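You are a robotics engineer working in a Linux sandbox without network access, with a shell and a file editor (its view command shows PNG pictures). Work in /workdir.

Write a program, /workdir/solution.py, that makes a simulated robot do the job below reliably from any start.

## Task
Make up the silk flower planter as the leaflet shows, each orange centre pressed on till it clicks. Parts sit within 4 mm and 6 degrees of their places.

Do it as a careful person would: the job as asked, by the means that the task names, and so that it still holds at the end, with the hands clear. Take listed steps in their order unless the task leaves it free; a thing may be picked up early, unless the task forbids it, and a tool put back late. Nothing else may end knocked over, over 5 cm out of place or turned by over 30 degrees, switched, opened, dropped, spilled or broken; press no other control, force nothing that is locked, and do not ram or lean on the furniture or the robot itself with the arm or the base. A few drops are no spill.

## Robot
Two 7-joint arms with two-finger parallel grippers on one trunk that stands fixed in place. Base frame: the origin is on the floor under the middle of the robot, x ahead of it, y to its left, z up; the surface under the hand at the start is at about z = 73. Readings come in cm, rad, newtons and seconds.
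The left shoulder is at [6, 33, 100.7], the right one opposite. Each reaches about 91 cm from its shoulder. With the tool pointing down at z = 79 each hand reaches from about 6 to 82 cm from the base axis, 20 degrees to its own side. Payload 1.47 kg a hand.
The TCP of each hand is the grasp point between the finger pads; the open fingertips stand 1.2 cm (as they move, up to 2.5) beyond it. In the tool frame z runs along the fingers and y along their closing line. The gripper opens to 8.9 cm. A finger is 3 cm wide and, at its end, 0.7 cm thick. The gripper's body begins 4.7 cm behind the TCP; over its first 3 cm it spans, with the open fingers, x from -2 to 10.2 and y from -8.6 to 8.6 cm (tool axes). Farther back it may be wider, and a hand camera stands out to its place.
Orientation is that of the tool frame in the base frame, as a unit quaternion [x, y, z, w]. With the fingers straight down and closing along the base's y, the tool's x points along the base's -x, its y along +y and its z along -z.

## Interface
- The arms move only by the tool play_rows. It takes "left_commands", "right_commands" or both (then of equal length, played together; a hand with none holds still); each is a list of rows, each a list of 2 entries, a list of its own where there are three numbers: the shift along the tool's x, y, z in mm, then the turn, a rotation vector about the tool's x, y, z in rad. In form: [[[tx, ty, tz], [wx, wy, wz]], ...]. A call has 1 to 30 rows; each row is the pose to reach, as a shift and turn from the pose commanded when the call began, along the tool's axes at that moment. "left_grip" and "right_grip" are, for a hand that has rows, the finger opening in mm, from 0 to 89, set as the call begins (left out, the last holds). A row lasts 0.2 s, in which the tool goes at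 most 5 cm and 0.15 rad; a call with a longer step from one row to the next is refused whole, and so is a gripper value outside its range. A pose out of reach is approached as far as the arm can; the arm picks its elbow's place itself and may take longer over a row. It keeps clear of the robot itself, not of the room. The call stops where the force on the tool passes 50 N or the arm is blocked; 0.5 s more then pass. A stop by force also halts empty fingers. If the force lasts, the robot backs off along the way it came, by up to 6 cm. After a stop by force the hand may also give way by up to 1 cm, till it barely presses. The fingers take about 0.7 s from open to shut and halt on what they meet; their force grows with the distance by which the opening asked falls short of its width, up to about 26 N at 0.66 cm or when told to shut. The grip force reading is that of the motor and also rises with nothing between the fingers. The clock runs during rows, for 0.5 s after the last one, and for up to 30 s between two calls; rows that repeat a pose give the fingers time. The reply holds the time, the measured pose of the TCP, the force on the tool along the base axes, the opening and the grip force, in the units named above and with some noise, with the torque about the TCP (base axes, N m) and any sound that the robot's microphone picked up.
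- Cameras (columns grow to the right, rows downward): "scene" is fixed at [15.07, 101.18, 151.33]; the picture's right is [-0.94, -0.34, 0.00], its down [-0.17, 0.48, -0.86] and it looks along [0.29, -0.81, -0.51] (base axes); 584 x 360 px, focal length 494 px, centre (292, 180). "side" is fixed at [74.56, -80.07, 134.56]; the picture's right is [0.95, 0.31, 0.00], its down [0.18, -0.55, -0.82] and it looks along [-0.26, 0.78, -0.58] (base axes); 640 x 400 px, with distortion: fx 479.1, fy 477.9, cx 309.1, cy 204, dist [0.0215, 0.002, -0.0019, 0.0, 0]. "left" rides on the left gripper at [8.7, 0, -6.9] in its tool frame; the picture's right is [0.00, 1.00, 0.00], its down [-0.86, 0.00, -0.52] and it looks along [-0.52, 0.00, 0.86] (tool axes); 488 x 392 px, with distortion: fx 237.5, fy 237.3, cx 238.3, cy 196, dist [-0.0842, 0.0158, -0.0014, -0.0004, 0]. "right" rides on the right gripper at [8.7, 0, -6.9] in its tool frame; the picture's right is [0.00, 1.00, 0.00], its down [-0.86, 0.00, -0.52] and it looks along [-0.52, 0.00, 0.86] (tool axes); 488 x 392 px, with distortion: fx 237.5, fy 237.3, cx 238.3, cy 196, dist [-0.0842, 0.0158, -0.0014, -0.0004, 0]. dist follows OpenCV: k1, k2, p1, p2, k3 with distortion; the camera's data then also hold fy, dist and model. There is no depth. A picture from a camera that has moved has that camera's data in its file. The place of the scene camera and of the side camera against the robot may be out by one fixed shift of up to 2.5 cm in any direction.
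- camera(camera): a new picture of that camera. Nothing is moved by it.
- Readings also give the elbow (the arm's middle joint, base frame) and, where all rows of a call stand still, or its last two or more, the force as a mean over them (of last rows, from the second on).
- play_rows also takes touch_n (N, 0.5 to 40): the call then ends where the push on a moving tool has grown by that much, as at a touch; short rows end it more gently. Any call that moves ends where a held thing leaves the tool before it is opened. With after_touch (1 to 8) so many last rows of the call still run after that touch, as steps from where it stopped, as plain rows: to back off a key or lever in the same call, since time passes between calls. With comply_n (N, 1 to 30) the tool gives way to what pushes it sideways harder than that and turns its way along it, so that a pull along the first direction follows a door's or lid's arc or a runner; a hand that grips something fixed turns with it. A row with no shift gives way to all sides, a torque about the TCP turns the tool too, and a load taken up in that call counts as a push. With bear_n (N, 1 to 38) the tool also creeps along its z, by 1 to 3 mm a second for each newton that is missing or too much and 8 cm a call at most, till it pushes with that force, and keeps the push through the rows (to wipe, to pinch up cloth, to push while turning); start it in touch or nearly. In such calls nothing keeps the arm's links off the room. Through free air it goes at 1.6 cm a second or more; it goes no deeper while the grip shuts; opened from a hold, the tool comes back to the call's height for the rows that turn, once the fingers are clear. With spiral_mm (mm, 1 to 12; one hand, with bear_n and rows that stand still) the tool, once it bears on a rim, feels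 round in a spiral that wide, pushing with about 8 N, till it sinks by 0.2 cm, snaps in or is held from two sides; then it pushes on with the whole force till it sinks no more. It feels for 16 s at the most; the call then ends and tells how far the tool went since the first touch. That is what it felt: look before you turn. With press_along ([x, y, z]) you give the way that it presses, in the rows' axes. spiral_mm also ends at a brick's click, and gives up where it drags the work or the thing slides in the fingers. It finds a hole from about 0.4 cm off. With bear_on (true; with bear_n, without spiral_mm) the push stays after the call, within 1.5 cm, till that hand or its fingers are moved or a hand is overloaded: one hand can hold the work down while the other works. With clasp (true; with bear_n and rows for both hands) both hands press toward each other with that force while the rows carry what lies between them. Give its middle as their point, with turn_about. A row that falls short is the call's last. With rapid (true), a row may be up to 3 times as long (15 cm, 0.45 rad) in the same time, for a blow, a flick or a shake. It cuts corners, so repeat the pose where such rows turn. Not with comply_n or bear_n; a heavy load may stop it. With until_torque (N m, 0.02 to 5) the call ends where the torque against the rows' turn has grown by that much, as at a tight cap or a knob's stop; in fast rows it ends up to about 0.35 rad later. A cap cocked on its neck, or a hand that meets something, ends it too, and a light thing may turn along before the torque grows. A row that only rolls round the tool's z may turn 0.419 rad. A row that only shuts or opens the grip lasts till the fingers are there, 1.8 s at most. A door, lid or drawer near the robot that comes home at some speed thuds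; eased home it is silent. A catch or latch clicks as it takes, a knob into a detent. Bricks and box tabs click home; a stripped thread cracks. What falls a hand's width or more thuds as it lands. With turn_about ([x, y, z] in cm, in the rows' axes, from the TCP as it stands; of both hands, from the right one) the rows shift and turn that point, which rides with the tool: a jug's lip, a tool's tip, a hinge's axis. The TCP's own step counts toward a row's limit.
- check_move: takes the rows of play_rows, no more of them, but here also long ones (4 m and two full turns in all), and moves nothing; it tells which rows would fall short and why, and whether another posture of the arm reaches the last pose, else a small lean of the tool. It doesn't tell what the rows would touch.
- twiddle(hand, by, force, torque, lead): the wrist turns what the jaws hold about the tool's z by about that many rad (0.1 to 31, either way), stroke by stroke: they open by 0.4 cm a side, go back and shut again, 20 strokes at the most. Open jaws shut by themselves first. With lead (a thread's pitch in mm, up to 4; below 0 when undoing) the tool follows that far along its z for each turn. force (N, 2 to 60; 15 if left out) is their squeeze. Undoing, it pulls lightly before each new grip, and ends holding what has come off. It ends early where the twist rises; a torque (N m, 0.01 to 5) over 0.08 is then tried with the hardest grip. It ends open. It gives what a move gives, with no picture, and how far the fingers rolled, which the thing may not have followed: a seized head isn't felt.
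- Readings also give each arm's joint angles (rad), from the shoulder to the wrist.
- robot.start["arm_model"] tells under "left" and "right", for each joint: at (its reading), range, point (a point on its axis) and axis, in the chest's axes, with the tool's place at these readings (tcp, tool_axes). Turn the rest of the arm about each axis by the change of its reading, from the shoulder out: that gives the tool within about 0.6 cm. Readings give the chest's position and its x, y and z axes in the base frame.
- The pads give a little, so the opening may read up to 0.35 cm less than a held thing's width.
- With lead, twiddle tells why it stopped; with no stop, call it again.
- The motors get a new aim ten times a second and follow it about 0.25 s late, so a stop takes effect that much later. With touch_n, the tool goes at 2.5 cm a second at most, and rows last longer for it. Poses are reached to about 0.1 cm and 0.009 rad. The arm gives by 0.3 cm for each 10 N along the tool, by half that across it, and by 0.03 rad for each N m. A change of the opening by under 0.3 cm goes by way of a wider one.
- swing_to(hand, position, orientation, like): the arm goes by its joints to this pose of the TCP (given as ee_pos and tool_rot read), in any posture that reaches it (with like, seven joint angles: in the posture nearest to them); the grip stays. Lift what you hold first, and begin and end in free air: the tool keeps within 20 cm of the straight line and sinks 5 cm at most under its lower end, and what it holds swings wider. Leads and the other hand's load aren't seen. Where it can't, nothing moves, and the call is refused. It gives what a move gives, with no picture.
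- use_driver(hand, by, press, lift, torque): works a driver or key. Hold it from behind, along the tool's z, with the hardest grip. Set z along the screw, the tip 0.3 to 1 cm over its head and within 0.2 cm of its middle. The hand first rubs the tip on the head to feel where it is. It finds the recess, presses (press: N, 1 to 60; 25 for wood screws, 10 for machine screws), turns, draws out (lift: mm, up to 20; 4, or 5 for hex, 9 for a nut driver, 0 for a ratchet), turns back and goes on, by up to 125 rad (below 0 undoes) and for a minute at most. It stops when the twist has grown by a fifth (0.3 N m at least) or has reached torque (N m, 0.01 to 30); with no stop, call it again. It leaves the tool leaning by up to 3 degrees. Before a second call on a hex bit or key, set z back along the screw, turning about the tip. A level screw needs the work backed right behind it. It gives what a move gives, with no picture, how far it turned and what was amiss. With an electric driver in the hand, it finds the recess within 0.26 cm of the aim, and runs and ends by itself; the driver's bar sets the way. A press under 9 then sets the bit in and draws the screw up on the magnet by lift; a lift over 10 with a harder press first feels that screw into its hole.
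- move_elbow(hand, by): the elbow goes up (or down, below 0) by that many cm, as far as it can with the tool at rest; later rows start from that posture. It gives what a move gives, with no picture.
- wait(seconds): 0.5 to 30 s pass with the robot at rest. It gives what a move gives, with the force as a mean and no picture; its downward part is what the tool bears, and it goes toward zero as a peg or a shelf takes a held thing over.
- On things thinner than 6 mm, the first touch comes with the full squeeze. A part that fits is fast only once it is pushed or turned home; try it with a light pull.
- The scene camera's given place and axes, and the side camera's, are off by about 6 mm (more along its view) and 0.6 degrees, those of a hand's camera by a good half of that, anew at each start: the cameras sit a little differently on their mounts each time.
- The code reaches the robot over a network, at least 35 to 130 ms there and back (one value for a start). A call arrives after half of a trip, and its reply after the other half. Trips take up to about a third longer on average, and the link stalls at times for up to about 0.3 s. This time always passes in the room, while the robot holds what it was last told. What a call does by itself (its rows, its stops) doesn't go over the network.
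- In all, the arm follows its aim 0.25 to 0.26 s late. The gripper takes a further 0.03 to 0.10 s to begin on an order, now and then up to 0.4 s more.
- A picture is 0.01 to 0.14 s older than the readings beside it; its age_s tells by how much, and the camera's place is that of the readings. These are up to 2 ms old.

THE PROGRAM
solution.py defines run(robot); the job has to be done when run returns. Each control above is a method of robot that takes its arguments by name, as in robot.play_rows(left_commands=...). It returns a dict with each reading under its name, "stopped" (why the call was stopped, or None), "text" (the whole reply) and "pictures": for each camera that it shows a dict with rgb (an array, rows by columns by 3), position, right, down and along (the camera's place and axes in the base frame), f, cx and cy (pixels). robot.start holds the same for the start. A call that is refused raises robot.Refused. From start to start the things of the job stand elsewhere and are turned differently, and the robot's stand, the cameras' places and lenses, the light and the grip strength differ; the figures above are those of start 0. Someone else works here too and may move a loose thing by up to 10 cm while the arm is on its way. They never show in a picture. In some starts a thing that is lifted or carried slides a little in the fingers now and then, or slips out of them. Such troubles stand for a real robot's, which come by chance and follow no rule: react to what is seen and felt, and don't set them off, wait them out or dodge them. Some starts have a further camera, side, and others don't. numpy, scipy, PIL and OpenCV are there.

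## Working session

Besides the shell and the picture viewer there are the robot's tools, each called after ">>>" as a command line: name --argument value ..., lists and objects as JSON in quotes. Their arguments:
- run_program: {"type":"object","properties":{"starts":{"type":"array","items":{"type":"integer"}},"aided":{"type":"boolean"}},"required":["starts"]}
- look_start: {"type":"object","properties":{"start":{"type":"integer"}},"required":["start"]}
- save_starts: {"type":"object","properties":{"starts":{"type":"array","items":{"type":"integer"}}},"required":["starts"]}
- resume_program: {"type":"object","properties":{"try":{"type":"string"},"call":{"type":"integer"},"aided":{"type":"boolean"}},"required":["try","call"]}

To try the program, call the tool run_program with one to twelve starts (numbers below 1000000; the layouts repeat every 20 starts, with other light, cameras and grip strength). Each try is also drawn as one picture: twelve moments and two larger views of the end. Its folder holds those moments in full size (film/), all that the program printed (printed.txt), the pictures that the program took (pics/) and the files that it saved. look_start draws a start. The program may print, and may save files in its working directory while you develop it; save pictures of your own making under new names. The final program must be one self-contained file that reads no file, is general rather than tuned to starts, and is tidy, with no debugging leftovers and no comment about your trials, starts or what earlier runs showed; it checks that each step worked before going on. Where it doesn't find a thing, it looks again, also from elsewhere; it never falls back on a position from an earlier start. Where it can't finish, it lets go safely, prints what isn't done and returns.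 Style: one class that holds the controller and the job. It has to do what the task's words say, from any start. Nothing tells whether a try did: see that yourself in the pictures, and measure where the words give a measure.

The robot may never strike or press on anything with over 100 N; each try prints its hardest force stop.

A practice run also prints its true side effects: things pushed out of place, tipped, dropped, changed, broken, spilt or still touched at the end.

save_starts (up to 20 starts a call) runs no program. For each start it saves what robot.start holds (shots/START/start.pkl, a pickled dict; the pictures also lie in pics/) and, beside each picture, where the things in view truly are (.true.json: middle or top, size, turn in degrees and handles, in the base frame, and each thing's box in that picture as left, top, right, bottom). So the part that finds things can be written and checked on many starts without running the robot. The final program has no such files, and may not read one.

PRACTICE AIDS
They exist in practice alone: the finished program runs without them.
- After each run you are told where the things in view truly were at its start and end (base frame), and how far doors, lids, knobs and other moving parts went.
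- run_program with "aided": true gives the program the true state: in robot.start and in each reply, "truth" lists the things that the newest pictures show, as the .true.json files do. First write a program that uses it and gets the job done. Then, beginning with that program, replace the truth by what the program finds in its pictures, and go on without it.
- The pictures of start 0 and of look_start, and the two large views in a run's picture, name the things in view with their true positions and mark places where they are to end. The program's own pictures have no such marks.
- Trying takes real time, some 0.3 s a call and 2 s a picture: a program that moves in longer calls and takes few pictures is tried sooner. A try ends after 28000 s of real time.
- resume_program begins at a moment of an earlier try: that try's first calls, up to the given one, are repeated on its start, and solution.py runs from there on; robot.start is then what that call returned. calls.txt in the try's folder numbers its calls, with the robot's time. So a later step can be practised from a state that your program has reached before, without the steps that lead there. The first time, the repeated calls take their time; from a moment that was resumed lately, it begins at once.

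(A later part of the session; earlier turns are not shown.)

```bash
cd /workdir && cat src/c_see.py src/d_survey.py
```

```text
    # ---------------------------------------------------------------- pictures

    def photograph(self):
        """Takes a picture with the working hand's camera and frees it of distortion."""
        hand = self.hand
        picture = self.robot.camera(camera=hand)["pictures"][hand]
        lens = np.array([[picture["f"], 0, picture["cx"]],
                         [0, picture.get("fy", picture["f"]), picture["cy"]], [0, 0, 1.0]])
        rgb = np.asarray(picture["rgb"], np.float32)
        maps = cv2.initUndistortRectifyMap(lens, np.array(picture.get("dist", [0.0] * 5)), None, lens,
                                           rgb.shape[1::-1], cv2.CV_32FC1)
        rgb = cv2.remap(cv2.GaussianBlur(rgb, (0, 0), 0.6), *maps, cv2.INTER_LINEAR)
        u, _, vt = np.linalg.svd(np.column_stack([picture["right"], picture["down"], picture["along"]]))
        view = Record(hand=hand, log=np.log(rgb + 6), lens=lens, given_axes=u @ vt, masks={},
                      given_origin=np.array(picture["position"], float))
        view.open = self.past_gripper(view, self.opening())
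        self.mount(view, self.mounts[hand])
        return view

    def mount(self, view, correction):
        """Sets a picture's camera pose from the given one, the mount's error and the arm's offset."""
        view.origin = view.given_origin + view.given_axes @ correction[:3] - self.offsets[view.hand]
        view.axes = view.given_axes @ Rotation.from_rotvec(correction[3:]).as_matrix()

    @staticmethod
    def past_gripper(view, opening):
        """Mask of the pixels that the hand's own gripper leaves free."""
        cos, sin = np.cos(np.radians(CAMERA_LEAN)), np.sin(np.radians(CAMERA_LEAN))
        axes = np.array([[0, -cos, -sin], [1, 0, 0], [0, -sin, cos]])
        mask = np.ones(view.log.shape[:2], np.uint8)
        tip, inner = fingertip(opening), opening / 2 - 0.15
        for side in (1, -1):
            for outline in (((0, 0.2), (1.1, 0.2), (1.9, -1.2), (1.9, -4.5), (0, -4.5)),
                            ((0, -3.0), (2.6, -3.0), (5.6, -6.0), (5.6, -8.0), (0, -8.0))):
                corners = np.array([(x, side * (inner + y), tip + z) for y, z in outline for x in (-1.7, 1.7)])
                pixels = (corners - CAMERA) @ axes @ view.lens.T
                cv2.fillConvexPoly(mask, cv2.convexHull((pixels[:, :2] / pixels[:, 2:]).astype(np.int32)), 0)
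        mask[int(view.lens[1, 2] + 0.6 * view.lens[1, 1]):] = 0
        return mask.astype(np.float32)

    @staticmethod
    def project(view, points):
        pixels = (points - view.origin) @ view.axes @ view.lens.T
        return pixels[..., :2] / np.maximum(pixels[..., 2:], 1e-3)

    def sample(self, view, image, points):
        """Values of an image of this view at a two-dimensional array of points in space."""
        pixels = self.project(view, points).astype(np.float32)
        return cv2.remap(image, pixels[..., 0], pixels[..., 1], cv2.INTER_LINEAR)

    def balance(self, views):
        """Takes the commonest colour over the middle of the table as each camera's reference."""
        x, y = np.mgrid[32:70:0.5, -45:45:0.5]
        points = np.dstack([x, y, np.full_like(x, self.table)])
        for hand in {view.hand for view in views}:
            log = np.vstack([self.sample(view, view.log, points)[self.sample(view, view.open, points) == 1]
                             for view in views if view.hand == hand])
            chroma = np.diff(log, axis=1)
            counts, *edges = np.histogram2d(*chroma.T, bins=150, range=[(-1, 0.5), (-1, 0.5)])
            peak = np.unravel_index(ndimage.gaussian_filter(counts, 2.5).argmax(), counts.shape)
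            near = np.linalg.norm(chroma - [edges[0][peak[0]], edges[1][peak[1]]], axis=1) < 0.08
            self.wood[hand] = np.median(log[near], axis=0)

    def mask(self, view, colour):
        """How surely each pixel shows this colour, the table or the planter's moss."""
        if colour not in view.masks:
            log = view.log - self.wood[view.hand]
            a, b = log[..., 0] - log[..., 1], log[..., 1] - log[..., 2]
            hue, strength = np.degrees(np.arctan2(b, a)), np.hypot(a, b)
            if colour == "table":
                warmth = 0.6 * a + 0.8 * b
                mask = (abs(0.6 * b - 0.8 * a) < 0.07) & (warmth > -0.13) & (warmth < 0.25) & (log[..., 1] > -1.0)
                mask = cv2.morphologyEx(mask.astype(np.uint8), cv2.MORPH_OPEN, np.ones((4, 4), np.uint8))
            elif colour == "moss":
                mask = (abs(wrapped(hue - 160)) < 30) & (strength > 0.16) & (strength < 0.38)
            else:
                middle, spread, least = COLOURS[colour]
                if colour == "green":
                    moss = cv2.morphologyEx(self.mask(view, "moss"), cv2.MORPH_OPEN, np.ones((4, 4), np.uint8))
                    least = least + 0.27 * cv2.dilate(moss, np.ones((5, 5), np.uint8))
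                mask = ramp(strength - least, 0.25) * ramp(spread - abs(wrapped(hue - middle)), 6)
            view.masks[colour] = (mask * view.open).astype(np.float32)
        return view.masks[colour]

    def votes(self, views, colour, height):
        """For each cell of the map, in how many views the point at this height shows the colour."""
        total = np.zeros(MAP_SHAPE, np.float32)
        for view in views:
            corner = np.r_[MAP_ORIGIN, self.table + height] - view.origin
            if corner[2] < -2:
                plane = view.lens @ view.axes.T @ np.column_stack([(0, MAP_CELL, 0), (MAP_CELL, 0, 0), corner])
                total += cv2.warpPerspective(self.mask(view, colour), plane, MAP_SHAPE[::-1],
                                             flags=cv2.INTER_LINEAR | cv2.WARP_INVERSE_MAP)
        return total

    def patches(self, views, colour, heights, least):
        """Map points of each patch that shows the colour at all these heights, and hardly ever the table."""
        showing = np.ones(MAP_SHAPE, bool)
        for height in heights:
            seen = self.votes(views, colour, height)
            showing &= (seen >= least) & (seen > 3 * self.votes(views, "table", height))
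        labels, count = ndimage.label(showing, np.ones((3, 3)))
        return [np.argwhere(labels == label + 1) * MAP_CELL + MAP_ORIGIN for label in range(count)]

    def round_middle(self, view, guess, inner, outer, search):
        """Finds the middle of level concentric rings near the guess, and how unround they look."""
        turn = np.linspace(0, 2 * np.pi, 40, endpoint=False)
        rings = np.arange(inner, outer, 0.05)[:, None, None] * np.c_[np.cos(turn), np.sin(turn), 0 * turn]
        if self.sample(view, view.open, guess + rings).mean() < 0.93:
            return guess, np.inf

        def uneven(shift):
            values = self.sample(view, view.log, guess + np.r_[shift, 0] + rings)
            return ((values - values.mean(1, keepdims=True)) / (values.std((0, 1)).mean() + 0.01)).ravel()

        steps = np.arange(-search, search + 0.01, 0.15)
        shift = np.array(min(((x, y) for x in steps for y in steps), key=lambda s: np.mean(uneven(s) ** 2)))
        for _ in range(5):
            slope = np.column_stack([uneven(shift + e) - uneven(shift - e) for e in 0.03 * np.eye(2)]) / 0.06
            shift -= np.clip(np.linalg.lstsq(slope, uneven(shift), rcond=None)[0], -0.1, 0.1)
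        return guess + np.r_[shift, 0], np.mean(uneven(shift) ** 2)

    def window(self, part, view, colour, points, margin):
        """An enlarged cut-out of a colour's mask round these points of a part, or None if they are out of sight.

        What other parts show there in that colour counts as unknown, and what they may hide counts less.
        """
        pixels = self.project(view, points)
        if self.sample(view, view.open, points[None]).mean() < 0.35:
            return None
        distance = np.linalg.norm(points.mean(0) - view.origin)
        scale = view.lens[0, 0] / distance
        zoom = max(1.0, 22 / scale)
        low = pixels.min(0) - 1.3 * margin * scale
        size = np.minimum((np.ptp(pixels, axis=0) + 2.6 * margin * scale) * zoom, 900).astype(int)
        shift = np.c_[zoom * np.eye(2), -zoom * low]
        free = view.open if colour == part.colour else view.open - self.mask(view, part.colour)
        seen, free = (cv2.warpAffine(image, shift, tuple(size)) for image in (self.mask(view, colour), free))
        window = Record(view=view, low=low, zoom=zoom, seen=seen, area=(scale * zoom) ** 2)
        nearer = [piece for other in self.others(part) for piece in self.pieces(other)
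                  if np.linalg.norm(piece.mean(0) - view.origin) < distance - 1]
        known = 1 - seen * cv2.dilate(self.outline(window, self.lookalikes(part)), np.ones((7, 7), np.uint8))
        known *= 1 - 0.6 * (1 - seen) * self.outline(window, nearer)
        window.seen, window.free = seen * known, free * known
        window.gain = cv2.GaussianBlur(2 * window.seen - window.free, (0, 0), 2.0)
        return window

    def outline(self, window, pieces):
        """Draws convex pieces as they would show in the window."""
        view = window.view
        drawn = np.zeros(window.seen.shape, np.uint8)
        for piece in pieces:
            if (piece[0] - view.origin) @ view.axes[:, 2] > 4:
                pixels = np.clip((self.project(view, piece) - window.low) * window.zoom, -2000, 2000)
                cv2.fillConvexPoly(drawn, cv2.convexHull(np.rint(16 * pixels).astype(np.int32)), 1, shift=4)
        return drawn

    def fit(self, part, views, posed, steps, margin):
        """Varies the arguments of posed, which gives a part's pieces, till they cover the part's colours.

        Returns the arguments and the overlap (0 to 1) in each view that has the part in sight.
        """
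        start = np.zeros(len(steps))
        pieces, own = posed(start), len(KINDS[part.kind].shape)
        layers = [(part.colour, slice(own))] + [("green", slice(own, None))] * (len(pieces) > own)
        windows = [(self.window(part, view, colour, np.vstack(pieces[layer]), margin), layer)
                   for view in views for colour, layer in layers]
        windows = [(window, layer) for window, layer in windows if window]
        if not windows:
            return start, np.zeros(1)

        def misfit(values):
            moved = posed(values)
            cover = sum(np.vdot(self.outline(window, moved[layer]).astype(np.float32), window.gain) / window.area
                        for window, layer in windows)
            return 0.3 * values @ values / max(margin, 1) ** 2 - cover

        best = start
        for size in (1.0, -0.3):
            best = minimize(misfit, best, method="Nelder-Mead", options={
                "initial_simplex": best + np.vstack([start, size * np.diag(steps)]),
                "xatol": 0.01, "fatol": 0.01, "maxfev": 30 * len(steps)}).x
        sums = {id(window.view): np.zeros(2) for window, _ in windows}
        for window, layer in windows:
            drawn = self.outline(window, posed(best)[layer])
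            around = window.seen * cv2.dilate(drawn, np.ones((23, 23), np.uint8))
            inside = drawn * window.free
            both, either = np.minimum(around, inside).sum(), np.maximum(around, inside).sum()
            sums[id(window.view)] += np.array([both, either + 0.1 * drawn.sum() + 1]) / window.area
        return best, np.array([both / either for both, either in sums.values()])

    def standing(self, part):
        """Whether a part stands upright on the table or in the rack."""
        return part.axes[2, 2] > 0.9999 and part.at[2] < self.table + RACK_FLOOR + 0.1

    def pieces(self, part, at=None, axes=None, whole=False):
        """The pieces of a part that can show, at its own place or at this one; the bow's stick only for the whole."""
        at, axes = (part.at, part.axes) if at is None else (at, axes)
        in_rack = self.standing(part) and part.at[2] > self.table + RACK_FLOOR / 2
        floor = self.table + (PLANTER_TOP if part.hole else RACK_TOP * in_rack)
        shape = KINDS[part.kind].shape + [BOW_STICK] * (whole and part.kind == "bow")
        return [np.maximum(at + piece @ axes.T, [-np.inf, -np.inf, floor]) for piece in shape]

    def others(self, part=None):
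        """The parts besides this one whose places are known."""
        return [other for other in self.parts
                if other is not part and not other.lost and not (self.held and other is self.held.part)]

    def lookalikes(self, part):
        """The pieces of the other parts that can show in this one's colour."""
        def hues(thing):
            return [COLOURS[thing.colour]] + [COLOURS["green"]] * (thing.kind == "bow")

        return [piece for other in self.others(part)
                if any(abs(a[0] - b[0]) < a[1] + b[1] for a, b in product(hues(part), hues(other)))
                for piece in self.pieces(other, whole=True)]

    def measure(self, part, views, margin=0.8, turn=0):
        """Fits a part's place, and its yaw if it has one, to the views. Returns the fitted copy."""
        long = part.kind in LENGTHS

        def pose(values):
            return part.at + [values[0], values[1], 0], spin(turn + 10 * values[2] if long else 0) @ part.axes

        best, overlaps = self.fit(part, views, lambda values: self.pieces(part, *pose(values)),
                                  [margin / 3] * 2 + [0.5] * long, margin)
        at, axes = pose(best)
        return Record(**{**vars(part), "at": at, "axes": axes, "overlap": np.percentile(overlaps, 65)})

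    def share(self, part, view, colour):
        """How much of the place where a part should be shows this colour, or NaN if that is out of sight."""
        piece = self.pieces(part)[0]
        points = (0.4 * piece.mean(0) + 0.6 * piece)[None]
        in_sight = self.sample(view, view.open, points).sum()
        return self.sample(view, self.mask(view, colour), points).sum() / in_sight if in_sight > 2 else np.nan

    # ---------------------------------------------------------------- the scene

    def hole(self, name, planter=None):
        planter = planter or self.planter
        return planter.at + spin(planter.yaw) @ np.r_[HOLES[name], PLANTER_TOP]

    def mossy(self, views):
        """The place, and the yaw across it, of each patch of moss that has the planter's size."""
        for points in sorted(self.patches(views, "moss", [PLANTER_TOP], max(0.5, len(views) / 6)), key=len, reverse=True):
            middle, sides, angle = cv2.minAreaRect(points.astype(np.float32))
            if abs(max(sides) - 23.5) < 3 and abs(min(sides) - 7) < 2:
                yield np.r_[middle, self.table], angle if sides[0] < sides[1] else angle + 90

    def spot_planter(self, views):
        """Finds the planter by its moss and then, from nearer, its front by the bow's hole."""
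        for at, across in self.mossy(views):
            views.append(self.shoot(at + [-12, 0, 27], 0, 0))
            ways = [Record(at=at, yaw=wrapped(across + turn)) for turn in (0, 180)]
            counts = [len(self.rings(views, way)) for way in ways]
            log('rings', counts)  #D
            if max(counts) > 2 and max(counts) > 1.5 * min(counts):
                return ways[np.argmax(counts)]
        return None

    def rings(self, views, planter, search=0.75):
        """Where the rings of the planter's empty holes show: (view, hole, pixel) for each."""
        found = []
        for view in views:
            for name in HOLES:
                middle, unround = self.round_middle(view, self.hole(name, planter), 0.6, 1.15, search)
                moss = self.sample(view, self.mask(view, "moss"), middle + revolved((1.3, 0), (0.7, 0)).reshape(2, -1, 3))
                if unround < 0.2 and moss[0].mean() > 0.5 > moss[1].mean():
                    found.append((view, name, self.project(view, middle)))
        return found

    def calibrate(self, views):
        """Works out from the rings how each camera sits on its hand, and where the planter stands."""
        near = [view for view in views if np.linalg.norm(view.origin - self.planter.at) < 50]
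        rings = self.rings(near, self.planter)
        if min(sum(view.hand == hand for view, _, _ in rings) for hand in SIDE) < 12:
            return False
        guess = self.planter

        def errors(values):
            self.mounts = {"left": values[:6], "right": values[6:12]}
            self.offsets = {"left": values[12:15], "right": -values[12:15]}
            self.planter = Record(at=guess.at + values[15:18], yaw=guess.yaw + values[18])
            for view in views:
                self.mount(view, self.mounts[view.hand])
            misses = [self.project(view, self.hole(name)) - pixel for view, name, pixel in rings]
            return np.r_[np.ravel(misses), 0.2 * values[:15]]

        errors(least_squares(errors, np.zeros(19), loss="soft_l1", f_scale=0.3).x)
        self.table = self.planter.at[2]
        self.aim = {hand: (at - self.offsets[hand], axes) for hand, (at, axes) in self.aim.items()}
        return True

    def skyline(self, views):
        """Height map of what may stand on the table: it reaches up to where the table shows past it."""
        heights = np.zeros(MAP_SHAPE, np.float32)
        solid = np.ones(MAP_SHAPE, bool)
        for height in np.r_[0:3:0.5, 3:29:1.0]:
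            heights[solid] = height
            solid &= self.votes(views, "table", height) < 1.2
        return heights

    def carve(self, views):
        """Maps the things that are not part of the job, and where they show the colours of its parts."""
        heights = self.skyline(views)
        seen = heights == 0
        beyond_edge = ndimage.maximum_filter1d(np.cumsum(seen, axis=0), 61, axis=1) == 0
        before_edge = ndimage.minimum_filter1d(np.cumsum(seen, axis=0), 5, axis=1) == 0
        before_edge &= ndimage.binary_dilation(beyond_edge, np.ones((3, 1)), iterations=24)
        known = self.widened(self.footprints(self.bulks()), 1.0) > 0
        heights[known | before_edge] = 0
        heights = cv2.morphologyEx(heights, cv2.MORPH_OPEN, np.ones((3, 3), np.uint8))
        boards = cv2.morphologyEx(np.sign(heights), cv2.MORPH_OPEN, np.ones((41, 101), np.uint8))
        boards = self.widened(boards, 1.0) > 0
        leaning = LEAFLET_SLOPE * (MAP_CELL * np.cumsum(boards, axis=0, dtype=np.float32) + 0.5)
        self.clutter = np.where(boards, np.minimum(self.widened(heights, 1.0), leaning), heights)
        self.bare = (seen | known) & ~before_edge
        for colour in COLOURS:
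            showing = np.max([self.votes(views, colour, height) for height in (0.5, 1.5, 3.0)], axis=0) > 2.5
            self.stains[colour] = self.widened(np.float32(showing & (self.clutter > 0)), 0.75) > 0

    def candidates(self, views, kind, colour):
        """Upright parts of a kind that the views show, the likeliest first."""
        form = KINDS[kind]
        foot = RACK_FLOOR if kind == "stem" else 0.0
        span = np.ptp(form.bulk[:, 0])
        heights = (4, 6, 8.5, 11.5) if kind == "stem" else [form.level]
        found = []
        for points in self.patches(views, colour, heights, min(1.5, len(views) / 2)):
            middle, sides, angle = cv2.minAreaRect(points.astype(np.float32))
            if not 0.6 * span - 1 < max(sides) < 1.3 * span + 1:
                continue
            at = np.r_[middle, self.table + foot]
            part = Record(kind=kind, colour=colour, at=at, axes=spin(angle + 90 * (sides[0] < sides[1])),
                          hole=None, lost=False, hemmed=False, moves=0)
            heart, above = (at + revolved((0.3, height))[None] for height in (form.level, form.bulk[:, 2].max() + 3.5))
            showing = [view for view in views if self.sample(view, self.mask(view, colour), heart).mean() > 0.3]
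            taller = [view for view in showing if self.sample(view, self.mask(view, colour), above).mean() > 0.5]
            if len(showing) >= min(2, len(views)) and (kind not in ("large", "small") or len(taller) < 0.75 * len(showing)):
                showing.sort(key=lambda view: np.linalg.norm(view.origin - at))
                found.append(self.measure(part, showing[:6]))
        return sorted(found, key=lambda part: -part.overlap)

    def collect(self, views):
        """Takes the likeliest candidates as the job's parts. Returns whether all were found."""
        self.parts = []
        found = [(part, count) for kind, colour, count in WANTED for part in self.candidates(views, kind, colour)]
        for part, count in sorted(found, key=lambda entry: -entry[0].overlap):
            alike = sum((other.kind, other.colour) == (part.kind, part.colour) for other in self.parts)
            if part.overlap > 0.42 and alike < count and all(np.linalg.norm(other.at - part.at) > 2 for other in self.parts):
                self.parts.append(part)
        self.spot_rack(views)
        log('parts', [(p.kind, p.colour[:3], p.at[:2].round(1).tolist(), round(float(p.overlap), 2)) for p in self.parts])  #D
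        return len(self.parts) == sum(count for _, _, count in WANTED)

    def spot_rack(self, views):
        """The rack lies along the row of its stems and reaches on to its one empty hole."""
        feet = np.array([part.at for part in self.parts if part.kind == "stem"])
        if len(feet) == 3:
            middle = np.r_[feet.mean(0)[:2], self.table]
            row = RACK_PITCH * np.linalg.svd(feet - feet.mean(0))[2][0]
            unround = [min(self.round_middle(view, middle + end * 2 * row + RACK_TOP * UP, 0.2, 1.0, 0.3)[1] for view in views)
                       for end in (1, -1)]
            middle += row / 2 * np.sign(unround[1] - unround[0])
            self.rack = middle + block(2 * RACK_PITCH, 2.2, 0, RACK_TOP) @ spin(bearing(row)).T

    def shoot(self, camera, yaw, pitch):
        """Takes a picture from this place of the camera, or as near to it as the arm reaches."""
        self.use(self.hand)
        angles = (yaw * SIDE[self.hand], pitch, 0)
        pose = np.r_[camera - tool_axes(angles) @ CAMERA, angles]
        while self.stretch(self.hand, pose) > REACH - 1:
            pose[:3] += 0.5 * heading(bearing(SHOULDER[self.hand] - pose[:3]))
        self.try_travel(pose, FULL_OPENING)
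        return self.photograph()

    def survey(self):
        """Looks the table over with both hands: finds the planter, the parts and all that is in the way."""
        views = []
        for self.hand in ("right", "left"):
            self.swing_home()
        for x, y in ((34, 31), (34, 6), (42, -8), (44, 20), (24, 8)):
            views.append(self.shoot([x, y, 109], 20 * (y > 15), 0))
            if len(views) > 1:
                self.balance(views)
                self.planter = self.spot_planter(views)
                if self.planter:
                    break
        else:
            raise RuntimeError("the planter was not found")
        for again in (0, 1):
            for hand in ("right", "left") if again else SIDE:
                self.use(hand)
                views += self.sweep(again)
            self.balance(views)
            if self.calibrate(views) and self.collect(views):
                if again or all(part.overlap > (0.68 if part.kind in HUBS else 0.55) for part in self.parts):
                    self.carve(views)
                    return
        raise RuntimeError("not all the parts were found")

    def sweep(self, again):
        """Pictures of the hand's half of the table from high up, then of the planter from all sides."""
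        side = SIDE[self.hand]
        x, y, _ = self.planter.at
        high = [] if side > 0 and not again else [((34, 31 * side, 109), 20, 0), ((34, 6 * side, 109), 0, 0)]
        high += [((x - 12, 14 * side, 110), 90, 0), ((x - 16, 22 * side, 112), 180, -20),
                 ((x + 14, y + 38 * side, 114), 180, -28), ((x + 10, y + 16 * side, 114), 165, -28),
                 ((x - 2, y + 52 * side, 110), 270, 0)]
        views = [self.shoot(np.add(camera, [-5 * again, -5 * again * side, 0]), yaw, pitch) for camera, yaw, pitch in high]
        for distance, yaw, pitch, lean in ((27, 270, 0, 26), (24, 170, -22, 9), (27, 90, -10, 11), (29, 20, 16, 42), (21, 0, 0, 21)):
            ray = np.sin(np.radians(lean)) * heading(yaw * side) - np.cos(np.radians(lean)) * UP
            views.append(self.shoot(self.planter.at + PLANTER_TOP * UP - (distance + 3 * again) * ray, yaw, pitch))
        return views
```

```bash
cd /workdir && cat src/e_plan.py src/f_find.py
```

```text
    # ---------------------------------------------------------------- planning

    def bulks(self, without=()):
        """The room that the planter, the rack and the parts take, as sets of corner points."""
        bulks = [self.planter.at + block(4.2, 12.5, 0, 4.8) @ spin(self.planter.yaw).T]
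        bulks += [] if self.rack is None else [self.rack]
        return bulks + [part.at + KINDS[part.kind].bulk @ part.axes.T for part in self.others()
                        if all(part is not skipped for skipped in without)]

    def flowers(self):
        """The room that the finished flowers take."""
        return [np.r_[self.hole(name)[:2], self.table] + revolved((3.0, 0), (3.0, 16.3)) for name in FLOWERS]

    def footprints(self, bulks):
        """Height map of these bulks."""
        heights = np.zeros(MAP_SHAPE, np.float32)
        for bulk in sorted(bulks, key=lambda points: points[:, 2].max()):
            corners = np.rint(16 * (bulk[:, 1::-1] - MAP_ORIGIN[::-1]) / MAP_CELL).astype(np.int32)
            cv2.fillConvexPoly(heights, cv2.convexHull(corners), bulk[:, 2].max() - self.table, shift=4)
        return heights

    @staticmethod
    def widened(heights, margin):
        size = 2 * round(margin / MAP_CELL) + 1
        return cv2.dilate(heights, cv2.getStructuringElement(cv2.MORPH_ELLIPSE, (size, size)))

    def terrain(self, without=(), extra=()):
        """Height maps of all that stands on the table, grown by each of the margins."""
        heights = np.maximum(self.clutter, self.footprints(self.bulks(without) + list(extra)))
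        return [self.table + self.widened(heights + (heights > 0) * np.float32(margin / 2 - 0.1), margin) for margin in MARGINS]

    def surroundings(self, part):
        """The terrain for taking a part: without it, and without a flower that it has fallen on to."""
        return self.terrain([part] + [other for other in self.others(part) if other.hole and other.at[2] < part.at[2]
                                      and np.linalg.norm((other.at - part.at)[:2]) < 1.5])

    @staticmethod
    def shortfall(terrain, poses, opening, room, load=None):
        """How far each pose would have to rise for the gripper and its load to keep this much room."""
        points, fingers = gripper_points(opening)
        if load is not None:
            points, fingers = np.vstack([points, load]), np.r_[fingers, np.ones(len(load), bool)]
        world = poses[:, None, :3] + points @ tool_axes(poses[:, 3:]).transpose(0, 2, 1)
        index = cells(world)
        return np.max(np.where(fingers, terrain[room][index], terrain[room + 1][index] + 0.3) - world[..., 2], axis=1)

    def best_pose(self, hand, poses, terrain, openings, lift, costs=0.0, load=None):
        """The roomiest and easiest of the poses, as (cost, pose); the hand must also reach lift above it."""
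        poses = self.wound(hand, np.asarray(poses, float))
        costs = costs + abs(poses[:, 3] - 20 * SIDE[hand]) / 150
        able = self.within_reach(hand, poses) & self.within_reach(hand, raised(poses, lift))
        poses, costs = poses[able], costs[able]
        if not len(poses):
            return np.inf, None
        costs += 0.6 * np.maximum(self.stretch(hand, raised(poses, lift)) - REACH + 2, 0)
        for room, penalty in enumerate((np.inf, 2.5, 1.0)):
            tight = np.max([self.shortfall(terrain, poses, opening, room, load) for opening in openings], axis=0) > 0
            costs[tight] += penalty
        return costs.min(), poses[costs.argmin()]

    @staticmethod
    def grips(kind):
        """The ways to hold an upright part: by either hand at many pitches, and a long part also by its ends.

        A leaf pair can also be taken gently by its nearer wing, even askew, but only to be set down elsewhere.
        Each grip tells where the foot lies in the tool's frame, the part's yaw against the hand's, and how far
        the fingers shut: no farther than the squeeze needs, so that they meet nothing else if the part is gone.
        """
        form = KINDS[kind]
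        flat = form.hold - form.low < 1.0
        holds = [Record(pitch=pitch, turn=0, width=form.width, opening=form.width + form.gap, wing=0.0,
                        aside=np.clip(pitch / 25, -0.8, 0.8) * flat, cost=abs(pitch) / (8 if flat else 14)) for pitch in PITCHES]
        if kind in LENGTHS:
            holds += [Record(**{**vars(hold), "turn": 90, "width": LENGTHS[kind], "cost": hold.cost + 3,
                                "opening": min(LENGTHS[kind] + 1.4, FULL_OPENING)}) for hold in holds]
        if kind == "leaf":
            holds = [hold for hold in holds if hold.turn or abs(hold.pitch) != 8]
            for hold in holds:
                if hold.pitch and not hold.turn:
                    hold.aside, hold.cost = 0.35 * np.sign(hold.pitch), hold.cost + 2
            holds += [Record(pitch=pitch * end, turn=turn, width=2.4, opening=3.4 + abs(turn) / 50, wing=2.7 * end,
                             aside=0.8 * end, cost=8 + abs(turn) / 12)
                      for pitch, end, turn in product((31, 38, 45, 54), (1, -1), (0, 12, -12, 25, -25, 38, -38))]
        for hold in holds:
            hold.shut = hold.width - 0.25 if hold.wing else max(hold.width - 1.1, 0.0)
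            cos, sin = np.cos(np.radians(hold.pitch)), np.sin(np.radians(hold.pitch))
            depth = (form.hold - form.low - (1.5 - abs(hold.aside)) * abs(sin)) / cos
            hold.foot = (np.array([hold.aside, GRIP_SHIFT, fingertip(hold.width) - depth])
                         + (hold.wing * heading(hold.turn) - form.hold * UP) @ tool_axes([0, hold.pitch, 0]))
        return [Record(**vars(hold), hand=hand, drop=form.drop) for hold in holds for hand in SIDE]

    @staticmethod
    def poses_for(grip, at, yaw=None):
        """The poses that put a gripped part's foot at this place, the part lying along the yaw if one is given."""
        yaws = np.arange(0, 360, 10) if yaw is None else yaw - grip.turn + np.array([0, 180])
        angles = np.array([(turn, grip.pitch, 0) for turn in yaws], float)
        return np.c_[at - tool_axes(angles) @ grip.foot, angles]

    def fallen_grasps(self, part, grip):
        """Poses for taking a part that lies anyhow, and their costs: the least if it can then be turned upright."""
        form = KINDS[part.kind]
        axis = part.axes[:, 2]
        closing = part.axes[:, 0 if grip.turn else 1] if part.kind in LENGTHS else None
        turn, pitch, aside, depth = np.array(list(product(
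            range(0, 360, 15), FALLEN_PITCHES, (-1.25, -0.6, 0, 0.6, 1.25), (0.2, 0.45, 0.8)))).T
        angles = np.c_[turn + (bearing(axis) if closing is None else bearing(closing) + 90), pitch, 0 * turn]
        axes = tool_axes(angles)
        askew = abs(axes[:, :, 1] @ axis) if closing is None else np.linalg.norm(np.cross(axes[:, :, 1], closing), axis=1)

        def overhang(lean):
            sin, cos = np.sin(np.radians(lean)), np.cos(np.radians(lean))
            return 1.5 * abs(sin) - aside * sin + depth * cos

        upright = upright_pitch(axis @ axes)
        release = np.clip(upright, *((-67, 67) if part.kind in PICKS else RELEASE_PITCHES))
        tilt = abs(upright - release)
        fall = np.maximum(overhang(release) - np.where(tilt > 45, grip.width / 2, form.hold), 0)
        in_vain = tilt > (92 if part.kind in HUBS else 0)
        costs = (8 * askew + 9 * in_vain + tilt / 20 + 1.5 * fall + abs(aside) - 3 * (depth - 0.8)
                 + (abs(release) + abs(pitch)) / 40 + 3 * (part.kind == "leaf") * bool(grip.turn))
        floor = np.vstack(self.pieces(part, whole=True))[:, 2].min()
        heart = np.maximum(part.at + form.hold * axis, [-np.inf, -np.inf, floor + 0.5])
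        pads = np.c_[aside, np.full_like(aside, GRIP_SHIFT), fingertip(grip.width) - depth]
        able = (askew < 0.45) & (heart[2] - overhang(pitch) > floor + 0.12)
        return np.c_[heart - np.einsum("nij,nj->ni", axes, pads), angles][able], costs[able]

    def grasp(self, part, grip, terrain):
        """The best pose for taking a part with this grip, as (cost, pose). A hemmed-in part is also tried as if fallen."""
        choices = []
        if self.standing(part):
            choices.append((self.poses_for(grip, part.at, bearing(part.axes[:, 0]) if part.kind in LENGTHS else None), grip.cost))
        if not grip.pitch and (part.hemmed or not choices):
            poses, costs = self.fallen_grasps(part, grip)
            choices.append((poses, costs + 10 * len(choices)))
        return min((self.best_pose(grip.hand, poses, terrain, (grip.width, grip.opening), 3.5, costs) for poses, costs in choices),
                   key=lambda way: way[0], default=(np.inf, None))

    def easiest_grip(self, part, terrain):
        """The best way to take a part, as (cost, grip)."""
        return min(((self.grasp(part, grip, terrain)[0] + 0.3 * (grip.hand != self.hand), grip) for grip in self.grips(part.kind)),
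                   key=lambda way: way[0])

    def setting(self, kind, grip, hole, terrain):
        """The best pose in which a part that is held so is let go at this hole, as (cost, pose)."""
        form = KINDS[kind]
        at = np.r_[self.hole(hole)[:2], self.table + form.seat + grip.drop]
        poses = self.poses_for(grip, at, self.planter.yaw + 90 if kind in LENGTHS else None)
        lift = self.hover(kind) - at[2]
        return self.best_pose(grip.hand, poses, terrain, (grip.width, min(grip.width + 0.8, FULL_OPENING)), lift)

    def entry(self, kind):
        """Height at which a part's foot meets the hole or the stem that takes it."""
        return self.table + (PLANTER_TOP if kind in PICKS else STEM_TOP)

    def hover(self, kind):
        """Height of a part's foot from which the camera sees the hole or the flower under it."""
        return self.entry(kind) + (3.5 if kind in PICKS else 2.5)

    def built(self, hole):
        return [part for part in self.parts if part.hole == hole]

    def loose(self, *kinds):
        return [part for part in self.others() if part.kind in kinds and not part.hole]

    # A plan names a part, a grip and the holes that the part may go to; with none, it is only set down elsewhere.

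    def plan_room(self, part):
        """A plan to move away the nearest loose part of those that keep the fingers from this one."""
        near = [other for other in self.loose(*SLIP_ONS) if other is not part and other.moves < 3
                and np.linalg.norm(other.at - part.at) < 14]
        if near and np.isfinite(self.easiest_grip(part, self.terrain([part] + near))[0]):
            for other in sorted(near, key=lambda other: np.linalg.norm(other.at - part.at)):
                cost, grip = self.easiest_grip(other, self.surroundings(other))
                if np.isfinite(cost):
                    return Record(part=other, grip=grip, holes=[])
        return None

    def plan_rescue(self, kind, holes):
        """A plan for a fallen or hemmed-in part: a pick goes straight to its hole, and any other is stood in the open first."""
        for part in self.loose(kind, *SLIP_ONS):
            if part.hemmed or not self.standing(part):
                cost, grip = self.easiest_grip(part, self.surroundings(part))
                plan = Record(part=part, grip=grip, holes=holes * (part.kind in PICKS)) if np.isfinite(cost) else self.plan_room(part)
                if plan:
                    return plan
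        return None

    def plan_clearing(self):
        """A plan to bring forward a part that the flowers would shut in."""
        for part in self.loose(*SLIP_ONS):
            later = self.terrain([part] + self.loose("stem"), self.flowers())
            if part.moves < 3 and all(self.grasp(part, grip, later)[0] > grip.cost + 3.5 for grip in self.grips(part.kind)):
                cost, grip = self.easiest_grip(part, self.surroundings(part))
                if cost < self.easiest_grip(part, later)[0] - 1:
                    return Record(part=part, grip=grip, holes=[])
        return None

    def plan_next(self, kind, holes):
        """A plan for the hardest hole, with the part and the grip that suit it best."""
        grips = self.grips(kind)
        loose = self.loose(kind)
        taking = []
        for part in loose:
            terrain = self.surroundings(part)
            taking.append([self.grasp(part, grip, terrain)[0] + 0.3 * (grip.hand != self.hand) for grip in grips])
        plans = []
        for hole in holes:
            terrain = self.terrain(self.built(hole))
            giving = [np.inf if grip.wing else self.setting(kind, grip, hole, terrain)[0] for grip in grips]
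            detour = min(give + grip.cost for give, grip in zip(giving, grips)) + (20 if kind == "stem" else 6)
            options = [Record(cost=take + min(give, detour), part=part, grip=grip, holes=[hole] * int(give <= detour))
                       for part, costs in zip(loose, taking) if part.colour == hole or part.colour not in FLOWERS
                       for grip, take, give in zip(grips, costs, giving)]
            plans += sorted((plan for plan in options if np.isfinite(plan.cost)), key=lambda plan: plan.cost)[:1]
        if plans:
            return max(plans, key=lambda plan: (len(plan.holes), plan.cost))
        for part in loose:
            plan = self.plan_room(part)
            if plan:
                return plan
        self.shunned = {hand: [] for hand in SIDE}
        loose[0].hemmed = True
        return self.lose(loose[0], "could not be taken to its place")

    def route(self, goal, opening=None):
        """Corners of a way to the goal: up, over the obstacles as low as is safe, and down. None if out of reach."""
        hand, start = self.hand, self.pose[self.hand]
        terrain = [np.maximum(heights, self.table + 2.0) for heights in self.terrain()]
        load = self.load() if self.held else None
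        openings = {self.opening(), opening or self.opening()}
        ways = []
        for pulls in ((0, 0), (0, 8), (8, 0), (8, 8), (16, 16), (26, 26), (-8, -8), (-16, -16)):
            bends = [pose + np.r_[pull * heading(bearing(SHOULDER[hand] - pose[:3])), 0, 0, 0] for pose, pull in zip((start, goal), pulls)]
            way = [start]
            for corner in bends + [goal]:
                count = np.ceil(np.linalg.norm((corner - way[-1]) * [1, 1, 0, 0.2, 0.2, 0.2]) / 1.0)
                way += list(np.linspace(way[-1], corner, int(count) + 1)[1:])
            way = np.array(way + [goal] * (len(way) == 1))
            need = way[:, 2] + np.max([self.shortfall(terrain, way, min(size, FULL_OPENING), 2, load) for size in openings], axis=0)
            need = ndimage.maximum_filter1d(need, 3) + 0.6
            need[[0, -1]] = np.maximum(need[[0, -1]], [start[2], goal[2]])
            way[:, 2] = self.arch(need)
            stretch = self.stretch(hand, way)
            strain = 20 * max(stretch.max() - REACH - 0.5, 0) + 3 * max(NEAREST - stretch.min(), 0)
            ways.append((strain + way[:, 2].max() + 0.25 * np.abs(pulls).sum(), way))
        way = min(ways, key=lambda entry: entry[0])[1]
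        if self.stretch(hand, way).max() > REACH + 0.8:
            return []
        bent = np.linalg.norm(np.diff(way, 2, axis=0), axis=1) > 1e-4
        return [way[0], *way[1:-1][bent], way[-1], goal]

    @staticmethod
    def arch(heights):
        """The lowest concave line that keeps above these heights."""
        index = np.arange(len(heights))
        corners = [0]
        while corners[-1] < index[-1]:
            last = corners[-1]
            corners.append(last + 1 + np.argmax((heights[last + 1:] - heights[last]) / (index[last + 1:] - last) + 1e-9 * index[last + 1:]))
        return np.interp(index, corners, heights[corners])

    @staticmethod
    def hidden(point, eye, terrain):
        """For how long a stretch the line of sight to a point runs through other things."""
        line = np.linspace(point, eye, 50)[1:]
        return np.mean(terrain[1][cells(line)] > line[:, 2] + 0.3) * np.linalg.norm(eye - point)

    def vantage(self, point, yaw, lean, distance, terrain, opening=FULL_OPENING, pitch=0):
        """A pose from which the working hand's camera sees the point, looking about along this yaw and lean."""
        poses, costs = [], []
        for turn, slant, extra in product((0, 15, -15, 30, -30, 50, -50, 75, -75, 110, -110, 180), (4, 16, 28, 40, 52), (0, 5, 12)):
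            ray = np.sin(np.radians(slant)) * heading(yaw + turn) - np.cos(np.radians(slant)) * UP
            cost = min(self.hidden(point, point - distance * ray, terrain), 6) + abs(turn) / 30 + abs(slant - lean) / 25 + extra / 4
            for tilt in (slant - 28, slant - 18, slant - 8):
                angles = (yaw + turn, tilt, 0)
                poses.append(np.r_[point - (distance + extra) * ray - tool_axes(angles) @ CAMERA, angles])
                costs.append(cost + abs(tilt - pitch) / 40)
        return self.best_pose(self.hand, poses, terrain, (opening,), 1.0, np.array(costs))[1]

    # ---------------------------------------------------------------- lost parts

    def look(self, point, yaw, lean, distance, terrain, opening=FULL_OPENING, pitch=0):
        """A list with one picture of the point, or an empty one if the arm gets to no place for it."""
        for _ in range(3):
            pose = self.vantage(point, yaw, lean, distance, terrain, opening or self.opening(), pitch)
            if pose is not None and self.try_travel(pose, opening):
                return [self.photograph()]
        return []

    def use_nearer(self, point):
        """Changes hands if the point lies well on the other's side."""
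        self.use("left" if point[1] > 10 else "right" if point[1] < -10 else self.hand)

    def blobs(self, part, views):
        """Clouds of points at which the views show the part's colour and nothing known accounts for it."""
        for view in views:
            known = self.outline(Record(view=view, low=0, zoom=1, seen=view.open), self.lookalikes(part))
            view.masks["stray"] = self.mask(view, part.colour) * (1 - cv2.dilate(known, np.ones((7, 7), np.uint8)))
        heights = np.arange(0.4, 17, 0.5)
        score = np.stack([self.votes(views, "stray", height) - self.votes(views, "table", height) for height in heights], -1)
        score[self.stains[part.colour] | (self.clutter > 8)] = 0
        labels, _ = ndimage.label(score > 1.5, np.ones((3, 3, 3)))
        blobs = []
        for label, box in enumerate(ndimage.find_objects(labels), 1):
            values = score[box] * (labels[box] == label)
            index = np.argwhere(values > 0.7 * values.max()) + [side.start for side in box]
            if len(index) > 7:
                points = np.c_[index[:, :2] * MAP_CELL + MAP_ORIGIN, self.table + heights[index[:, 2]]]
                blobs.append((values.max() ** 2 * min(len(index), 60), points))
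        return [points for _, points in sorted(blobs, key=lambda blob: -blob[0])]

    def resting_ways(self, part, blob):
        """Copies of the part where the blob is, in all the ways that it could have come to rest there."""
        form = KINDS[part.kind]
        middle = blob.mean(0)
        longest = np.linalg.eigh(np.cov(blob.T))[1][:, 2]
        along, slope = bearing(longest), np.degrees(np.arcsin(longest[2]))
        tilts = (LYING_TILTS[part.kind], -LYING_TILTS[part.kind])
        turns = [(along, 0, 0), (along, 0, 180)]
        if part.kind == "stem":
            turns += [(along + 90, 0, tilt - lean) for tilt in tilts for lean in (0, slope)]
        elif part.kind in LENGTHS:
            turns += [(along, 0, tilt) for tilt in tilts] + [(along, -slope, tilt) for tilt in range(0, 360, 45) if abs(slope) > 10]
        else:
            turns += product(range(0, 180, 45), [0], tilts)
        heart = UP * (5.2 if part.kind == "stem" else 0.85 * form.level if part.kind in HUBS else form.level)
        over_planter = np.all(abs((middle - self.planter.at) @ spin(self.planter.yaw)) < [4.5, 12.8, 20])
        ways = []
        for axes in Rotation.from_euler("ZYX", turns, degrees=True).as_matrix():
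            lowest = (np.vstack(form.shape + [np.zeros((1, 3))]) @ axes.T)[:, 2].min()
            at = middle - axes @ heart
            levels = [self.table + PLANTER_TOP * over_planter - lowest]
            if abs(at[2] - levels[0]) > 1.0:
                levels.append(max(at[2], self.table - lowest))
            for level in levels:
                ways.append(Record(**{**vars(part), "at": np.r_[at[:2], level], "axes": axes, "hole": None}))
        for hole in HOLES:
            if np.linalg.norm((middle - self.hole(hole))[:2]) < 1.5:
                at = np.r_[self.hole(hole)[:2], self.table + form.seat]
                ways.append(Record(**{**vars(part), "at": at, "axes": spin(along), "hole": hole}))
        return ways

    def fit_freely(self, part, way, views, tilting):
        """Fits a way of resting to the views: its place and yaw, or its height and tilt as well."""
        form = KINDS[part.kind]
        heart = way.at + form.level * way.axes[:, 2]
        body = np.vstack(form.shape + [np.zeros((1, 3))])

        def pose(values):
            x, y, yaw, z, *tilt = np.r_[values, np.zeros(3)][:6]
            axes = Rotation.from_rotvec(0.35 * np.r_[tilt, 0]).as_matrix() @ spin(20 * yaw) @ way.axes
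            at = heart + [x, y, z] - form.level * axes[:, 2]
            return at + UP * max(self.table - (at + body @ axes.T)[:, 2].min(), 0), axes

        best, overlaps = self.fit(part, views, lambda values: self.pieces(way, *pose(values), whole=True),
                                  [0.5] * (6 if tilting else 3), 2.0)
        at, axes = pose(best)
        lowest = (at + body @ axes.T)[:, 2].min() - self.table
        afloat = not way.hole and min(lowest, abs(lowest - PLANTER_TOP)) > 0.6
        return Record(**{**vars(way), "at": at, "axes": axes, "overlap": overlaps.mean() - 0.06 * afloat})

    def recognise(self, part, blob, views):
        """Works out from close views how the part lies where the blob is. Returns a copy of it lying so."""
        blob = min(self.blobs(part, views) + [blob + 3 * UP], key=lambda near: np.linalg.norm(near.mean(0) - blob.mean(0)))
        ways = sorted((self.fit_freely(part, way, views, False) for way in self.resting_ways(part, blob)),
                      key=lambda way: -way.overlap)
        tilted = max((self.fit_freely(part, way, views, True) for way in ways[:3]), key=lambda way: way.overlap)
        tilted = self.fit_freely(part, tilted, views, True)
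        tilted.hole = None
        uprightness = np.cos(np.radians([0, LYING_TILTS[part.kind], 180]))
        steady = next(way for way in ways if np.isclose(way.axes[2, 2], uprightness).any())
        steady = self.fit_freely(part, steady, views, False) if not steady.hole else steady
        log('  WAYS', [(round(float(np.degrees(np.arccos(np.clip(w.axes[2, 2], -1, 1))))), round(float(w.at[2] - self.table), 1), w.hole, round(float(w.overlap), 2)) for w in ways[:3] + [steady, tilted]])  #D
        return steady if steady.overlap > tilted.overlap - 0.04 else tilted

    def locate(self, part):
        """Looks for a lost part in ever wider circles, and notes where and how it lies."""
        views, tried, best = [], [], Record(overlap=0)
        for reach, yaws in ((0, (20, 90, 170)), (14, (0, 90, 180, 270)), (30, range(30, 360, 60))):
            terrain = self.terrain()
            for yaw in yaws:
                point = np.clip(part.at + reach * heading(yaw), [32, -48, self.table + 2], [78, 48, self.table + 2])
                self.use_nearer(point)
                views += self.look(point, yaw * SIDE[self.hand], 24, 30, terrain)
            for blob in self.blobs(part, views)[:3]:
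                spot = blob.mean(0)
                if best.overlap > 0.66 or any(np.linalg.norm(spot - other) < 1.5 for other in tried):
                    continue
                tried.append(spot)
                self.use_nearer(spot)
                close = [view for yaw in (10, 100, 190) for view in
                         self.look(spot, yaw * SIDE[self.hand], 38, 22 if part.kind in PICKS else 17, self.terrain())]
                log('  BLOB', part.kind, spot.round(1), len(blob), len(close))  #D
                dump('examine', job=self, part=part, blob=blob, n=len(close))  #D
                if len(close) > 1:
                    found = self.recognise(part, blob, close)
                    best = max(best, found, key=lambda way: way.overlap)
                    self.clutter = np.minimum(self.clutter, self.skyline(close))
            if best.overlap > 0.5:
                suits = best.hole in self.open_holes(part.kind) and part.colour in (best.hole, "green", "red")
                part.at, part.axes, part.hole, part.lost = best.at, best.axes, best.hole if suits else None, False
                log('  FOUND', part.kind, part.at.round(1), 'tilt', round(np.degrees(np.arccos(np.clip(part.axes[2, 2], -1, 1)))), part.hole, round(best.overlap, 2), 'TRUE', nearest(self, part))  #D
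                return
        raise RuntimeError(f"the {part.colour} {part.kind} is lost")
```

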